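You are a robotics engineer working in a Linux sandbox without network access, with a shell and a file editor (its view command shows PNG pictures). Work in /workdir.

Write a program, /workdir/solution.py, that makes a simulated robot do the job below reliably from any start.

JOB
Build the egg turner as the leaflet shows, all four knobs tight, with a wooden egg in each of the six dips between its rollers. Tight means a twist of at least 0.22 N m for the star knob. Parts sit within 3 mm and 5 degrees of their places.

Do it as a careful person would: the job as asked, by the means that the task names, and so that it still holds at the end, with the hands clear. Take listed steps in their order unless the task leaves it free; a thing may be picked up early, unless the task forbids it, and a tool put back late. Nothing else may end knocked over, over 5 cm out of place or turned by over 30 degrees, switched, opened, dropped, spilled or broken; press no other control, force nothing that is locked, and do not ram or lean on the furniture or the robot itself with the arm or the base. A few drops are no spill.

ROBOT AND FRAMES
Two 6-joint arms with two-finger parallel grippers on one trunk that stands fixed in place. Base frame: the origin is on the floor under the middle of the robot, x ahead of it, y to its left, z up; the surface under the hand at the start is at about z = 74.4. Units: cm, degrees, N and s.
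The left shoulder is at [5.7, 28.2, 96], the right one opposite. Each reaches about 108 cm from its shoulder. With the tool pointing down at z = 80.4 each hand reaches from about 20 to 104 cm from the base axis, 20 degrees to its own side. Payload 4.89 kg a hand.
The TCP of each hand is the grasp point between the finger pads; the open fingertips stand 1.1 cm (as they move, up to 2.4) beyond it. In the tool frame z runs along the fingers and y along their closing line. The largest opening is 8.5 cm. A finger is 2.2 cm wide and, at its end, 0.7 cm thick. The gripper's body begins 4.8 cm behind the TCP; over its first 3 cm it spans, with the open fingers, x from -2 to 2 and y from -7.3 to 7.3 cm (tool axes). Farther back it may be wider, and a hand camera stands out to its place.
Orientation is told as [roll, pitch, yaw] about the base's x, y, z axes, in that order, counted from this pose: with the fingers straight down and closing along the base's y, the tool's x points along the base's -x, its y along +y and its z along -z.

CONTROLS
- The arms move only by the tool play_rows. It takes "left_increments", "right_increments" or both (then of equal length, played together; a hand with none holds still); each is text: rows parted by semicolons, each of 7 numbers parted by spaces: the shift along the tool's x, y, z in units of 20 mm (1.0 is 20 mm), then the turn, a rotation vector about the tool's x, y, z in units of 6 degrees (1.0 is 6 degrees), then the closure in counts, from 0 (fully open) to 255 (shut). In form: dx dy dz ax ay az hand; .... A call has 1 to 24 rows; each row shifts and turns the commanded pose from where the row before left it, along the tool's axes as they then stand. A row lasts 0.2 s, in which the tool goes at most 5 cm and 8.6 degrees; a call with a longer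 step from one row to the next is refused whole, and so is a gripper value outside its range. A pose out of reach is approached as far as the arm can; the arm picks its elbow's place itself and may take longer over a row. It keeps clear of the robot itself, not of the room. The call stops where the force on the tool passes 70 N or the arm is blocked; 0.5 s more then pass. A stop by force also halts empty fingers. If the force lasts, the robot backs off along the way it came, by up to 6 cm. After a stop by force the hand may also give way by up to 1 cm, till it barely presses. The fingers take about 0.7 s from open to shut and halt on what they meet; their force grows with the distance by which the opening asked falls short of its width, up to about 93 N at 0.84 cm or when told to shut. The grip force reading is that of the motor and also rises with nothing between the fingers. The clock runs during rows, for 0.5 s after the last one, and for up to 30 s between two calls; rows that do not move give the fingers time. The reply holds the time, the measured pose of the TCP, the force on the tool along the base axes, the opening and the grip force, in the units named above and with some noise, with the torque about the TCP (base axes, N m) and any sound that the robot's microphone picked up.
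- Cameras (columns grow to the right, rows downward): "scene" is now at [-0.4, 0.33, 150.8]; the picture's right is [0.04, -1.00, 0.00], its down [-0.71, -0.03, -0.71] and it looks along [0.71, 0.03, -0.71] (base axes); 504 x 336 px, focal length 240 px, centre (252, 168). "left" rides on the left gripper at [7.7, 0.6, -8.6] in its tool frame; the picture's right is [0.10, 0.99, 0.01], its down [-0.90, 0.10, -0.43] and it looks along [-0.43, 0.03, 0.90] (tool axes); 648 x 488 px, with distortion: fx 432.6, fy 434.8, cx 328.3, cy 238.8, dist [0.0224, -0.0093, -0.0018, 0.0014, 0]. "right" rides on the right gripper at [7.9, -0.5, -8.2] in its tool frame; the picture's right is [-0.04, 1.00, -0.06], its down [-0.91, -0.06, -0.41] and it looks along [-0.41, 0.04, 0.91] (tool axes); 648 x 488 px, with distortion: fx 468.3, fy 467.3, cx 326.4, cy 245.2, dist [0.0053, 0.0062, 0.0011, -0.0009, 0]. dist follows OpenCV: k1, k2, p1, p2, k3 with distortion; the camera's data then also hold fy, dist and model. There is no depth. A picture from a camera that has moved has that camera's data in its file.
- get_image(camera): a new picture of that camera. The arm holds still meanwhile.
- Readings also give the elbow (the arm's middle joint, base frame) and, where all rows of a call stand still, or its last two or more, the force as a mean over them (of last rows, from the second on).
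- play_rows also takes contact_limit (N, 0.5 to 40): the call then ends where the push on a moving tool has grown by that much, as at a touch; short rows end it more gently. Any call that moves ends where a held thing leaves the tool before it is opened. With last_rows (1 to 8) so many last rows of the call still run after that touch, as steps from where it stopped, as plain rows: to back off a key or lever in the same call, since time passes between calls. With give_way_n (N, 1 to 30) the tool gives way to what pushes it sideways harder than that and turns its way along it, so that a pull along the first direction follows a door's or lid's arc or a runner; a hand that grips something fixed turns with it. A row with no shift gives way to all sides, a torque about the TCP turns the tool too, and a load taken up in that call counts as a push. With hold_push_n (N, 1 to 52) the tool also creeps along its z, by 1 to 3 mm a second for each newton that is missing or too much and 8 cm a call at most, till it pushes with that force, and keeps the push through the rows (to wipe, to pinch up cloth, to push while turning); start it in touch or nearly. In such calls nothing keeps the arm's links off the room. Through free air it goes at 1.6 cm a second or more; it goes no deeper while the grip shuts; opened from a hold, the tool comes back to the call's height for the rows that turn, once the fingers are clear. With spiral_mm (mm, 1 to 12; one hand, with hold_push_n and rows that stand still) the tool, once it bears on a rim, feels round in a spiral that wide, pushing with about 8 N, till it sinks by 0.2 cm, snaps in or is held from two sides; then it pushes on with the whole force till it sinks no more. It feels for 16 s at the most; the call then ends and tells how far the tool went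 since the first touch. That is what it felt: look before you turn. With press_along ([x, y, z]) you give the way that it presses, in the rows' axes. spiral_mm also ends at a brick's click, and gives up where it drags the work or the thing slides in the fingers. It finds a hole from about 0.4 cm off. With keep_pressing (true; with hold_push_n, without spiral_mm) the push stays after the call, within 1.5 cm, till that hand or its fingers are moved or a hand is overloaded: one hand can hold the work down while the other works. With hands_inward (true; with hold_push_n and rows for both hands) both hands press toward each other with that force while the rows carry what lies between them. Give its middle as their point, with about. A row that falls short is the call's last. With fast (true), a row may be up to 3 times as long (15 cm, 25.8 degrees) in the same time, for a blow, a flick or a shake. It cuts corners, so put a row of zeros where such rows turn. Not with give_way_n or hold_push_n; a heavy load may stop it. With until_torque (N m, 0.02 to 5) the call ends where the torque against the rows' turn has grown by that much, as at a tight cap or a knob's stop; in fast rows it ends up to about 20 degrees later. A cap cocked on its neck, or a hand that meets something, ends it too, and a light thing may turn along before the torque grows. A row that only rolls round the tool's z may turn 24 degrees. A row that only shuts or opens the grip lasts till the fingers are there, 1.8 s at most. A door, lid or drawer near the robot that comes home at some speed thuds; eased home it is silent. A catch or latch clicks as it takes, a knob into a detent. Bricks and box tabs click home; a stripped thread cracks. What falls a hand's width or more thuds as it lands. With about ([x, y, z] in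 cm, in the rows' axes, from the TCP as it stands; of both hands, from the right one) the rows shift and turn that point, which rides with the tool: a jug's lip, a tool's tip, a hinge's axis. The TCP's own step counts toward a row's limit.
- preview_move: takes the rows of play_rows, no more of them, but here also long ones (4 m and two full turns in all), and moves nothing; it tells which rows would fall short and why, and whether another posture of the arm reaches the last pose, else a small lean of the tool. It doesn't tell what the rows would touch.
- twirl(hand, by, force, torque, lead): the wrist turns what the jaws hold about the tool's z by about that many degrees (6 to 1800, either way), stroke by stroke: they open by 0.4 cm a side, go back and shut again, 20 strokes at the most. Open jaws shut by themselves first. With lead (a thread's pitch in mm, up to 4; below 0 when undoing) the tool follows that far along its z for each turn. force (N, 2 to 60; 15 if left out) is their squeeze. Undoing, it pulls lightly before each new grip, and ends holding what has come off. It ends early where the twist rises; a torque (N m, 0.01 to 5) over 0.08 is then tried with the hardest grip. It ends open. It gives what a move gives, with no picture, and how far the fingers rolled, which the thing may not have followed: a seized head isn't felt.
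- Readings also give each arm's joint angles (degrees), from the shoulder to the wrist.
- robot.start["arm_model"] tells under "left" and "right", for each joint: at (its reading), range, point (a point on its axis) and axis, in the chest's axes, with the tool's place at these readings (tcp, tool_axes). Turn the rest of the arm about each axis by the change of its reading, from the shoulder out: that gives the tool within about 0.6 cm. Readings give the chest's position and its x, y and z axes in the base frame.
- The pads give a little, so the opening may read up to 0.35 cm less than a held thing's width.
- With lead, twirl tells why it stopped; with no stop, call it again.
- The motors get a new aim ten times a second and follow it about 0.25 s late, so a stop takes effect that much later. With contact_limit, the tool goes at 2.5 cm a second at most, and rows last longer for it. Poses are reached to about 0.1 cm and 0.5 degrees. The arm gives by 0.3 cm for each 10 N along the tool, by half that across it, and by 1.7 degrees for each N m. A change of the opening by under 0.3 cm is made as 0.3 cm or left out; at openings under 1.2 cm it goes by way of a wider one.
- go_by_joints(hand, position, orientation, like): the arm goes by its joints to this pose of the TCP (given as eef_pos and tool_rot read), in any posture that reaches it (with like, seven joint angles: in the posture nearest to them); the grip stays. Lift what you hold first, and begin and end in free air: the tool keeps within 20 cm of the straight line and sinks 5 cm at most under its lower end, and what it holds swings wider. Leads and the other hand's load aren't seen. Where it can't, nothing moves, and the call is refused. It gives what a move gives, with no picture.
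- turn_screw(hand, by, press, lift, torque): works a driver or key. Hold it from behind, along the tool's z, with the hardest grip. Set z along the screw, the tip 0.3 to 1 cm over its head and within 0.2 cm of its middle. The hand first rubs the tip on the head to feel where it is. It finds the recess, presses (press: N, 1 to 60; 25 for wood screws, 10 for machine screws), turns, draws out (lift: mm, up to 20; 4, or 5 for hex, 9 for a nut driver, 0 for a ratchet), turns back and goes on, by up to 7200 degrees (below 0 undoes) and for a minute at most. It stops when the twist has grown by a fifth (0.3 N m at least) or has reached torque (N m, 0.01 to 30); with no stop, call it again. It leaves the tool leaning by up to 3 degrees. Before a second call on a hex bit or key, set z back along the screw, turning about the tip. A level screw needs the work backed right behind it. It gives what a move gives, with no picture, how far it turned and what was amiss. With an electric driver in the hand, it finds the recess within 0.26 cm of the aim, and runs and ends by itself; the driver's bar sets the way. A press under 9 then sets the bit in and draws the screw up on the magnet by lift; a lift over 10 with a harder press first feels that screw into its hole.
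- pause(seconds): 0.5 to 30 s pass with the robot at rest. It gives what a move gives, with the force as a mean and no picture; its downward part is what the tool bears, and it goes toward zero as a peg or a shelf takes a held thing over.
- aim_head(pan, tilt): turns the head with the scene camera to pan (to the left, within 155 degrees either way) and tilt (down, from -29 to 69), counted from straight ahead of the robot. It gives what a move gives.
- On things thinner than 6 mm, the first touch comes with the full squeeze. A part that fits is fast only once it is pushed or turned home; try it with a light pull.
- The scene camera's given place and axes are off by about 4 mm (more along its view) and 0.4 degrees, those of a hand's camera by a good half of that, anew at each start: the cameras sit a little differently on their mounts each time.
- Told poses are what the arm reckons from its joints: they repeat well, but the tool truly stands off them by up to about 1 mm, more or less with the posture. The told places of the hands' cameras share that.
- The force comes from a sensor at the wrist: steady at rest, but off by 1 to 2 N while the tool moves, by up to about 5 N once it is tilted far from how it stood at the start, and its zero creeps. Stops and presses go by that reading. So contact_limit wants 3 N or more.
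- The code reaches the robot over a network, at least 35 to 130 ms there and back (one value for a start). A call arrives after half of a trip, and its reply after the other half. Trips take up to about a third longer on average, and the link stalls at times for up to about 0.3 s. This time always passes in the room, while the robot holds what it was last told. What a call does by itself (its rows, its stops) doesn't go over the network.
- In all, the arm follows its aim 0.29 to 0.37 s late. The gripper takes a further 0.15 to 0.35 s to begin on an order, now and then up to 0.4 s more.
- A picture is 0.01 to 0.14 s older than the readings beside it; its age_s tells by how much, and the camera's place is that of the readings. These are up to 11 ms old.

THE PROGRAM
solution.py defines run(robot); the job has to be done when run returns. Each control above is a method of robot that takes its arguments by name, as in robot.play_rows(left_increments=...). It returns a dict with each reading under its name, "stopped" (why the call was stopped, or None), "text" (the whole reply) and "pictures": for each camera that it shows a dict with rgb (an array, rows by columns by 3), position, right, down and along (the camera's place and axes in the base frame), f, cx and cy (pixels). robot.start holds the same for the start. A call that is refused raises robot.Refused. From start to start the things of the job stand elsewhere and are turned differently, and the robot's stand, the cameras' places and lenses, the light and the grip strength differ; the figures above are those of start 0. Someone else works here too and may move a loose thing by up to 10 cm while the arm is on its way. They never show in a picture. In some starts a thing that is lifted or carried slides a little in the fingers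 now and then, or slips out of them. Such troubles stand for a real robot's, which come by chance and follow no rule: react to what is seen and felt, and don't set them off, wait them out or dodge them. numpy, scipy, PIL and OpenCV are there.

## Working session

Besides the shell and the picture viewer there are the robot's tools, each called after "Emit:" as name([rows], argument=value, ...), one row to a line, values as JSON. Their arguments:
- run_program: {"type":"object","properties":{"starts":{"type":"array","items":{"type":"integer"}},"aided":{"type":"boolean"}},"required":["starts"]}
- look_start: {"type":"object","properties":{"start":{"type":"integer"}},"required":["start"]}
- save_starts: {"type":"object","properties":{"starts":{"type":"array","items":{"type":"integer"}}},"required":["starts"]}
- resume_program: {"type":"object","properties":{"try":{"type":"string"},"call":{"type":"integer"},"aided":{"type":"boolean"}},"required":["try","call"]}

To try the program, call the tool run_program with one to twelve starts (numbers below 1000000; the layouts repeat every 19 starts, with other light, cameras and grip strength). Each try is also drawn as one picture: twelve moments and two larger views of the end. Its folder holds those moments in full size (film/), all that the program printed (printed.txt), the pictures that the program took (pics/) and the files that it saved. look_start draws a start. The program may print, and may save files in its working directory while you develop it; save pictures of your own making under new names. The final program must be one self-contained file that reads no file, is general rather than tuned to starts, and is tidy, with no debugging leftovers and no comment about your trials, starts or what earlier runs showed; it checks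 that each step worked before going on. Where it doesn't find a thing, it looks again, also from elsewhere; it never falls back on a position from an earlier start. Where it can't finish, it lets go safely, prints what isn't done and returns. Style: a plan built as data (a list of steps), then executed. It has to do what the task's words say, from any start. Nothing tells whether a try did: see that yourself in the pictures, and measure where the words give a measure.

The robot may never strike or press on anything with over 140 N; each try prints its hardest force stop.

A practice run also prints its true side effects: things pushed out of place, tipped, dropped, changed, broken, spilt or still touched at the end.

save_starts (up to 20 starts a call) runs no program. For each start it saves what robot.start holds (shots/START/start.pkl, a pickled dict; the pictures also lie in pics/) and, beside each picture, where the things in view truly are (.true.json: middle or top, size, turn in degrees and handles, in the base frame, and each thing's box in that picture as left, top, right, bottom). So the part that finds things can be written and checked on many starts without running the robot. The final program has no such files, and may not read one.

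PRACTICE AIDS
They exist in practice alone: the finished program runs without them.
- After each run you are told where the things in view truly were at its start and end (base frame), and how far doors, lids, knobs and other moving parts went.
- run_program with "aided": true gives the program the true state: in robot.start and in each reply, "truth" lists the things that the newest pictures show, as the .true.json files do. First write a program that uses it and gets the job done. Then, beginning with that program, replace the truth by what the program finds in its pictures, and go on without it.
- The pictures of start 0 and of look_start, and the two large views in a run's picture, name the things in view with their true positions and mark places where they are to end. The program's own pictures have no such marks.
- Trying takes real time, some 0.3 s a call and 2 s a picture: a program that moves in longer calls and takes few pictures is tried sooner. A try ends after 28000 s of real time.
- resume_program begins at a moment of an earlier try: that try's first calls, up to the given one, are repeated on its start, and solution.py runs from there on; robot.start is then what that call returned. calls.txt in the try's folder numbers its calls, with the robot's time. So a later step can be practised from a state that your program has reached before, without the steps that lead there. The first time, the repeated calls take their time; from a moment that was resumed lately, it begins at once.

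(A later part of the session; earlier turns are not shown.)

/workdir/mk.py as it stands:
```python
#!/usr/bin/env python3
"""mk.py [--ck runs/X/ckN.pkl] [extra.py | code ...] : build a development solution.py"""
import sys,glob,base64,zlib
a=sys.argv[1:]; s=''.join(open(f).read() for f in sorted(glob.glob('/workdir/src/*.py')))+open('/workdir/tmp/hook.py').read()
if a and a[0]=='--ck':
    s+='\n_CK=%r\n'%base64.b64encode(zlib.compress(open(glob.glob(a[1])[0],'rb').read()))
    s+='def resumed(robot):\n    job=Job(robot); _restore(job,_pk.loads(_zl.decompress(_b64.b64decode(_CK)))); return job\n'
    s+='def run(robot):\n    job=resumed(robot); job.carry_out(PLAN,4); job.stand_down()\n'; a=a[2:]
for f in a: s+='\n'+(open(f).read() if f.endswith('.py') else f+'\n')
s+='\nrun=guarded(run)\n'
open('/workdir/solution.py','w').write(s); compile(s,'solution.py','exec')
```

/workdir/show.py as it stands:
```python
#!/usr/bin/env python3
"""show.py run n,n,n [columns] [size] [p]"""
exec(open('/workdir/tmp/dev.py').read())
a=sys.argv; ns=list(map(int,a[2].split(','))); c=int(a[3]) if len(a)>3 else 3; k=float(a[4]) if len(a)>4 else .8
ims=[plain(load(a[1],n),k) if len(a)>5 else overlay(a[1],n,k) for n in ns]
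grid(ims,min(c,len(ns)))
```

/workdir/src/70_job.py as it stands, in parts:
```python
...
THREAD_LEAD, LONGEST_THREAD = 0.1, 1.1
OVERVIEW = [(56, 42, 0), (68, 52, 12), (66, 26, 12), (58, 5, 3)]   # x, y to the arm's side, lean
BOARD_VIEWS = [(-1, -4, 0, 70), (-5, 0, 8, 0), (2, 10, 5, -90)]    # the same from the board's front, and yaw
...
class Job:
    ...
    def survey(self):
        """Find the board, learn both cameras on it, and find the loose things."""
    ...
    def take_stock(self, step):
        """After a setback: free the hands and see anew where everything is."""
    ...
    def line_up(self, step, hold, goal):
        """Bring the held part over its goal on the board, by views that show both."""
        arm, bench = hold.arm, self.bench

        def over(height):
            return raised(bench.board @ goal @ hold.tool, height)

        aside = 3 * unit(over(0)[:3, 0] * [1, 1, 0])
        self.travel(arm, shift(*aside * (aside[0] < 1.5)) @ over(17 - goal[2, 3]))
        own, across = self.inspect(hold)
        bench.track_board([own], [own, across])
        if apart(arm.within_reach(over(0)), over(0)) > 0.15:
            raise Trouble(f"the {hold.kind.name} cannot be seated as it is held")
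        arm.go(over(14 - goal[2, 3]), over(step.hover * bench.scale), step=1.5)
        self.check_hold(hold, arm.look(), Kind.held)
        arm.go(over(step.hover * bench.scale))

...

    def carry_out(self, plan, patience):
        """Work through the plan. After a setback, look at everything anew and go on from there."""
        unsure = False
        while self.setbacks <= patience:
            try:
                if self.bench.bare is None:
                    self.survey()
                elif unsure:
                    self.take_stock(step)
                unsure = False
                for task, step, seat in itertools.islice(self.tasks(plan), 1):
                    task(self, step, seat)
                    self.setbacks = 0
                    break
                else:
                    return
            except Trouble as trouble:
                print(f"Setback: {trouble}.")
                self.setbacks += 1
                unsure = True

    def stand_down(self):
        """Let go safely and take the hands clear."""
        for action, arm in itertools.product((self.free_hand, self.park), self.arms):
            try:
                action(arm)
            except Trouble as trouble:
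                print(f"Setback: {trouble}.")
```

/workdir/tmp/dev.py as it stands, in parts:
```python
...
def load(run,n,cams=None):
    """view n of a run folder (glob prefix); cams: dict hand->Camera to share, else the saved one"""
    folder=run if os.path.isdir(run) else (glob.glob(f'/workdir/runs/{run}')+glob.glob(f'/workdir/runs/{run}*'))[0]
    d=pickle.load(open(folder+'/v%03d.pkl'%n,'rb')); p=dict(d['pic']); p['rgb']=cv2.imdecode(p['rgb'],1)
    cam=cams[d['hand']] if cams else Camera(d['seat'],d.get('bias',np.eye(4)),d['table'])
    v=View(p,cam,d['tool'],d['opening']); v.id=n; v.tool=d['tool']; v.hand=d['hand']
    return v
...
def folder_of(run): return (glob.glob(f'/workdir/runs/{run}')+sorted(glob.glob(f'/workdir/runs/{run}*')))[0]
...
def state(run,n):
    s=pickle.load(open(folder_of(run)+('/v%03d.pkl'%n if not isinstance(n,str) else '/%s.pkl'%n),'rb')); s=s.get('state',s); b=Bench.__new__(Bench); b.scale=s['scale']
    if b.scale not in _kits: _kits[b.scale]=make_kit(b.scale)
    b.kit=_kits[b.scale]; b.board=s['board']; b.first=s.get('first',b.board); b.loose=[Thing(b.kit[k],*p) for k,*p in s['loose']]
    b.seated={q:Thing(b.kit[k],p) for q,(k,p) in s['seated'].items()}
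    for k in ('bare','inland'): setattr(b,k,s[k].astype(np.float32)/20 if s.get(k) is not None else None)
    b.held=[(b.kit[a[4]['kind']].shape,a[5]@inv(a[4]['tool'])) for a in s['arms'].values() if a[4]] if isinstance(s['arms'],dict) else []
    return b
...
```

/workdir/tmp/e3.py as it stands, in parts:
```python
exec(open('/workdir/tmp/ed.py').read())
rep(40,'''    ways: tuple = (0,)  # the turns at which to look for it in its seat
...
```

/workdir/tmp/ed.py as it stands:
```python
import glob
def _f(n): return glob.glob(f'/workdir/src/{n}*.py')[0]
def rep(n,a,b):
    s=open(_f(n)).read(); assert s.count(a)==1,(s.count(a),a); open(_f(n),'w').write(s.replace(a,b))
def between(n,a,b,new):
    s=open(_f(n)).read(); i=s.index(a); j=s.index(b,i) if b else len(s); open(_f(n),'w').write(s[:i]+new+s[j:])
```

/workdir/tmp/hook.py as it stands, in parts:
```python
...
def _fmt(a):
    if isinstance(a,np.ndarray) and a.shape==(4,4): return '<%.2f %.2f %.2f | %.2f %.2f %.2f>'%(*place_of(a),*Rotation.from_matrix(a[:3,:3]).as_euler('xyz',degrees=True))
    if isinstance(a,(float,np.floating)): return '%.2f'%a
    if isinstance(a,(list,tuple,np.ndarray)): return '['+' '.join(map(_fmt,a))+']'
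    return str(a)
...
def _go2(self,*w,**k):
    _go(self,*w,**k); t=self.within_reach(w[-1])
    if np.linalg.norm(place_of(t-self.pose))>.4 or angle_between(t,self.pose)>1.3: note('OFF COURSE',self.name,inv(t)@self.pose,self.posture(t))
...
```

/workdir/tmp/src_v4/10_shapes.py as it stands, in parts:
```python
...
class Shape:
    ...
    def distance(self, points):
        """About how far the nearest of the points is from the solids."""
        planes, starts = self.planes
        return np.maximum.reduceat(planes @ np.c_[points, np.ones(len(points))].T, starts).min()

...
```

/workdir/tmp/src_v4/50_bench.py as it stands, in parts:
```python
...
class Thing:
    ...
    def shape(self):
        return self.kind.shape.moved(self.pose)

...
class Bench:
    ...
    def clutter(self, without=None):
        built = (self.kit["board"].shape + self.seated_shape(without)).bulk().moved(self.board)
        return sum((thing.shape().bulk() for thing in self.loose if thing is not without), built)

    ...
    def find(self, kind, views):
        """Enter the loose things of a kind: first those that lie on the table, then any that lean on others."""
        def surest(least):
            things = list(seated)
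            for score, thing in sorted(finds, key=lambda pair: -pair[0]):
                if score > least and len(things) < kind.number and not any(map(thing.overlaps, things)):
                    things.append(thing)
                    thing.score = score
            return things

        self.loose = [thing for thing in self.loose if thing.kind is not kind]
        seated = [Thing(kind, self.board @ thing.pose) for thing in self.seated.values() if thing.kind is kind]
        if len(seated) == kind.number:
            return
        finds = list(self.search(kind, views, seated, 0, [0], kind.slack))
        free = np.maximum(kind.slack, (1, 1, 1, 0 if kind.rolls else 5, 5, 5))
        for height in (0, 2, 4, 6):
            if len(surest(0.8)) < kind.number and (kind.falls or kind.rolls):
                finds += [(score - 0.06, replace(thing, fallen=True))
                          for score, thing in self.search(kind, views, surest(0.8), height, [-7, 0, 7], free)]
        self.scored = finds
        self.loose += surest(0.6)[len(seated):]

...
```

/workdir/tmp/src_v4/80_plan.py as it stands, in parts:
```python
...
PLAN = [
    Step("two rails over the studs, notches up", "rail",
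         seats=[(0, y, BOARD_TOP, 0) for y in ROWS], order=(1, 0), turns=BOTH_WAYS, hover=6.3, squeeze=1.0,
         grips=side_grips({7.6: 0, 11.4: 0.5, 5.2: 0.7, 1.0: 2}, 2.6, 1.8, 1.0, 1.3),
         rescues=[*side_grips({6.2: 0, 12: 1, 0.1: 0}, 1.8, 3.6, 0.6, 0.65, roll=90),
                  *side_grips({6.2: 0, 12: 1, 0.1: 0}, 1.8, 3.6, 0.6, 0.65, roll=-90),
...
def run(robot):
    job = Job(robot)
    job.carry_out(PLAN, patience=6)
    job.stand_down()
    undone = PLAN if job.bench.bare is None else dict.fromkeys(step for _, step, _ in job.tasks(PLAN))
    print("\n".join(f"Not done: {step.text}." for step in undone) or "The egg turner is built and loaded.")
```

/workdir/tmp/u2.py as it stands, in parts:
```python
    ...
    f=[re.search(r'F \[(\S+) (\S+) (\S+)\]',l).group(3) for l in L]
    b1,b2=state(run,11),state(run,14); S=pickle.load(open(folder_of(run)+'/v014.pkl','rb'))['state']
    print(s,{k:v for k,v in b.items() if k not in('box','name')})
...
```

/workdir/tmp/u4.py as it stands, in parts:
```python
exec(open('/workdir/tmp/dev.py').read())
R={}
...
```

```bash
cd /workdir && grep -E "stock|hold strip|follow strip" runs/031_start97/printed.txt | cut -c1-200; ./show.py 031_start97 4,5,6,61 2 1
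```

```text
c166 v49 hold strip [0 6.90 5.40 0] left <-13.60 0.00 2.62 | 0.00 0.00 0.00> 1.54 None
c169 v50 follow strip 0.93 120 <-0.01 0.01 0.00 | 0.00 0.00 -0.05>
c171 v51 follow strip 0.85 78 <0.01 -0.00 0.00 | 0.00 0.00 0.02>
c187 v55 == CHECKPOINT take_stock strip clock 378.50 17:10
c211 v66 stock [[strip 0.76 True <86.74 42.22 74.14 | -14.96 0.05 7.29>]] 14
c211 v66 == CHECKPOINT take_stock strip clock 413.90 17:11
c235 v77 stock [[strip 0.88 False <86.76 42.43 74.04 | 0.00 0.00 7.28>]] 14
c235 v77 hold strip [0 -9.70 5.40 0] left <-6.95 0.00 2.78 | 0.00 -12.00 0.00> 1.26 None
c237 v78 follow strip 0.97 185 <-0.04 -0.01 0.00 | 0.00 0.00 -0.00>
c239 v79 follow strip 0.93 128 <-0.02 0.02 0.00 | 0.00 0.00 0.00>
```

View /workdir/tmp/a.png

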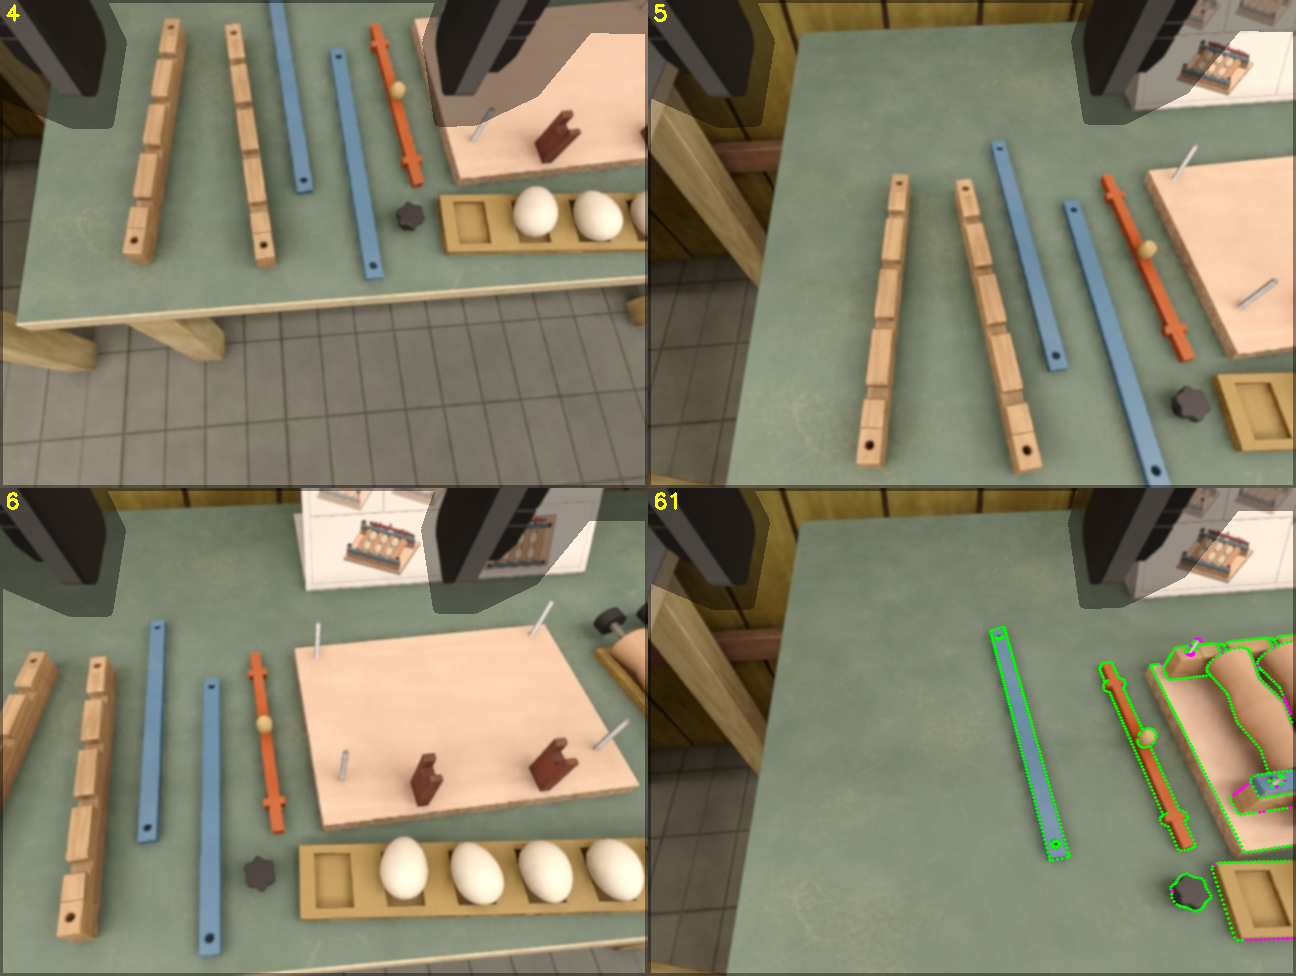

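```bash
cd /workdir && cat > tmp/u5.py <<'E'
exec(open('/workdir/tmp/dev.py').read())
b=state('031_start97','ck187')
for t in b.loose: print(t.kind.name,t.fallen,_fmt(t.pose))
views=[load('031_start97',n) for n in range(14)]
S=pickle.load(open(folder_of('031_start97')+'/v014.pkl','rb'))['state']
for v in views: v.camera.seat,v.camera.table=S['arms'][v.hand][:2]
b=state('031_start97','ck37'); b.find(b.kit['strip'],views)
for s,t in b.scored: print('%.2f'%s,t.fallen,_fmt(t.pose))
E
python3 tmp/u5.py
```

```text
egg False <67.38 9.29 76.82 | 0.00 -3.93 16.34>
egg False <67.45 2.80 76.80 | 0.00 -2.56 -178.70>
egg False <68.55 -18.26 76.14 | 0.00 -3.82 13.12>
egg False <67.52 -3.67 76.77 | 0.00 -2.97 -178.98>
egg False <67.93 15.81 76.78 | 0.00 -3.85 -10.76>
egg False <67.60 -10.13 76.77 | 0.00 -3.55 24.82>
bar False <84.08 29.25 74.04 | 0.00 0.00 8.24>
strip True <86.75 42.19 74.15 | -15.23 0.07 7.32>
knob False <72.30 -33.08 74.04 | 0.00 0.00 28.94>
knob False <66.48 -27.21 74.04 | 0.00 0.00 11.63>
knob False <73.50 -26.23 74.04 | 0.00 0.00 41.13>
knob False <67.71 29.13 74.07 | 0.00 0.00 9.70>
tray False <67.41 6.04 74.06 | 0.00 0.00 90.65>
0.84 False <76.53 34.70 74.03 | 0.00 0.00 5.34>
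0.70 False <86.77 42.42 74.02 | 0.00 0.00 7.28>
0.51 True <86.79 41.90 74.99 | -90.00 0.00 7.17>
0.49 True <99.43 43.51 74.99 | -90.00 0.00 7.05>
0.39 False <73.38 40.70 74.03 | 0.00 0.00 7.24>
0.69 True <86.78 42.34 74.02 | -5.65 -0.05 7.28>
0.58 True <86.58 41.96 75.37 | -78.99 -0.09 7.29>
0.54 True <99.59 43.42 74.73 | -80.30 3.23 6.33>
0.33 True <73.55 40.70 74.03 | -1.27 0.04 7.26>
0.37 True <74.28 40.27 74.34 | -64.70 -0.00 7.20>
0.76 True <86.75 42.19 74.15 | -15.23 0.07 7.32>
0.58 True <87.93 42.13 75.37 | -79.10 -0.05 7.28>
0.73 True <86.58 42.25 74.55 | -15.76 1.37 6.83>
0.60 True <86.56 41.97 75.38 | -78.27 -0.08 7.29>
0.71 True <86.35 42.91 75.07 | 49.66 0.05 7.26>
```

```bash
cd /workdir && cat > tmp/e4.py <<'E'
exec(open('/workdir/tmp/ed.py').read())
rep(50,'''        self.loose = [thing for thing in self.loose if thing.kind is not kind]
''','''        def doubt(leaning):
            propped = self.clutter().distance(leaning.shape().edges[:, :3]) < 0.7
            return 0.06 if propped else 0.16

        self.loose = [thing for thing in self.loose if thing.kind is not kind]
''')
rep(50,"finds += [(score - 0.06, replace","finds += [(score - doubt(thing), replace")
rep(70,"over(0)) > 0.15:","over(0)) > 0.2:")
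E
python3 tmp/e4.py; python3 tmp/u5.py | tail -15 | sort -r | head -3; grep -H "slipped\|no longer where" runs/*/printed.txt | cut -c1-120; grep -B8 "cannot be seated" runs/031_start111/printed.txt | grep -v "  seat"| cut -c1-150
```

```text
0.84 False <76.53 34.70 74.03 | 0.00 0.00 5.34>
0.70 False <86.77 42.42 74.02 | 0.00 0.00 7.28>
0.66 True <86.75 42.19 74.15 | -15.23 0.07 7.32>
runs/020_start0/printed.txt:    raise Trouble(f"the {thing.kind.name} is no longer where it was")
runs/020_start0/printed.txt:<run_path>.Trouble: the egg is no longer where it was
runs/021_start4/printed.txt:c688 v108 TROUBLE the bar is no longer where it was
runs/022_start1/printed.txt:c83 v22 TROUBLE knob the knob is no longer where it was
runs/022_start1/printed.txt:c152 v39 TROUBLE knob the knob is no longer where it was
runs/022_start11/printed.txt:c167 v42 TROUBLE knob the knob is no longer where it was
runs/022_start2/printed.txt:c168 v42 TROUBLE knob the knob is no longer where it was
runs/022_start2/printed.txt:c172 v43 TROUBLE egg the egg is no longer where it was
runs/022_start3/printed.txt:c159 v40 TROUBLE knob the knob is no longer where it was
runs/022_start3/printed.txt:c163 v41 TROUBLE knob the knob is no longer where it was
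runs/026_start58/printed.txt:Setback: the strip slipped out of the fingers.
runs/026_start60/printed.txt:Setback: the rail slipped out of the fingers.
runs/026_start63/printed.txt:Setback: the knob is no longer where it was.
runs/026_start70/printed.txt:Setback: the knob is no longer where it was.
runs/026_start71/printed.txt:Setback: the bar is no longer where it was.
runs/026_start72/printed.txt:Setback: the knob is no longer where it was.
runs/031_start103/printed.txt:Setback: the knob is no longer where it was.
runs/031_start103/printed.txt:Setback: the egg is no longer where it was.
runs/031_start104/printed.txt:Setback: the roller slipped out of the fingers.
runs/031_start111/printed.txt:Setback: the strip is no longer where it was.
runs/031_start95/printed.txt:Setback: the strip slipped out of the fingers.
runs/031_start95/printed.txt:Setback: the egg is no longer where it was.
c589 v104 == CHECKPOINT mount knob clock 1051.50 17:35
c589 v104 hold knob [13.50 6.90 6.50 0] right <0.00 0.00 3.50 | 0.00 0.00 0.00> 0.34 None
c591 v105 follow knob 0.96 48 <0.00 0.00 0.00 | 0.00 0.00 -0.16>
c593 v106 follow knob 0.93 46 <0.00 0.01 -0.00 | 0.00 0.00 0.28>
c596 v106 width 2.57 2.64
c600 v108 in hand 0.54 26 <-0.14 0.01 -0.04 | 0.00 -13.22 -0.00>
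c600 v108 board 0.87 0.92 67 <-0.04 0.00 0.00 | 0.00 0.00 0.01>
Setback: the knob cannot be seated as it is held.
--
c635 v122 stock [[knob 0.90 False <69.81 -31.59 73.14 | 0.00 0.00 13.10>] [knob 0.88 False <64.26 -31.29 73.15 | 0.00 0.00 58.92>]] 11
c635 v122 == CHECKPOINT mount knob clock 1150.60 17:36
c635 v122 hold knob [13.50 6.90 6.50 0] right <0.00 0.00 3.50 | 0.00 0.00 -60.00> 0.34 None
c637 v123 follow knob 0.96 47 <0.04 -0.01 0.00 | 0.00 0.00 0.03>
c639 v124 follow knob 0.93 46 <-0.00 0.01 -0.00 | 0.00 0.00 -0.04>
c642 v124 width 2.57 2.64
c646 v126 in hand 0.51 25 <-0.27 0.01 0.01 | -0.00 -10.51 -0.00>
c646 v126 board 0.89 0.83 67 <-0.00 -0.06 0.00 | 0.00 0.00 -0.19>
Setback: the knob cannot be seated as it is held.
```

```bash
cd /workdir && cat > tmp/e5.py <<'E'
exec(open('/workdir/tmp/ed.py').read())
between(70,"        unsure = False\n        while","    def stand_down",'''        step = plan[0]
        for _ in range(MOST_ROUNDS):
            try:
                if self.bench.bare is None:
                    self.survey()
                elif self.setbacks:
                    self.take_stock(step)
                tasks = list(self.tasks(plan))
                if not tasks:
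                    return
                task, step, seat = tasks[0]
                task(self, step, seat)
                self.setbacks = 0
            except Trouble as trouble:
                print(f"Setback: {trouble}.")
                self.setbacks += 1
                if self.setbacks > PATIENCE:
                    return

''')
rep(70,"def carry_out(self, plan, patience):","def carry_out(self, plan):")
rep(70,"OVERVIEW = [","PATIENCE = 6             # setbacks in a row\nMOST_ROUNDS = 70         # tasks and setbacks in all\nOVERVIEW = [")
rep(80,'''    job.carry_out(PLAN, patience=6)
    job.stand_down()
''','''    try:
        job.carry_out(PLAN)
    finally:
        job.stand_down()
''')
E
python3 tmp/e5.py; sed -i 's/job.carry_out(PLAN,4)/job.carry_out(PLAN)/' mk.py; sed -i "s/_go(self,\*w,\*\*k); t=self.within_reach(w\[-1\])/_go(self,*w,**k); t=self.within_reach(w[-1])\n    if self.asked==0: return/" tmp/hook.py; ./mk.py; ls runs/031_start102/film; awk 'length>120{print FILENAME": "FNR": "length}' src/*.py
```

```text
00_0s.png
01_56s.png
02_139s.png
03_199s.png
04_310s.png
05_486s.png
06_738s.png
07_961s.png
08_1184s.png
09_1384s.png
10_1706s.png
11_1998s.png
src/50_bench.py: 126: 136
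src/50_bench.py: 155: 124
src/60_holds.py: 157: 122
src/60_holds.py: 231: 121
src/70_job.py: 133: 122
src/70_job.py: 324: 126
src/80_plan.py: 68: 124
```

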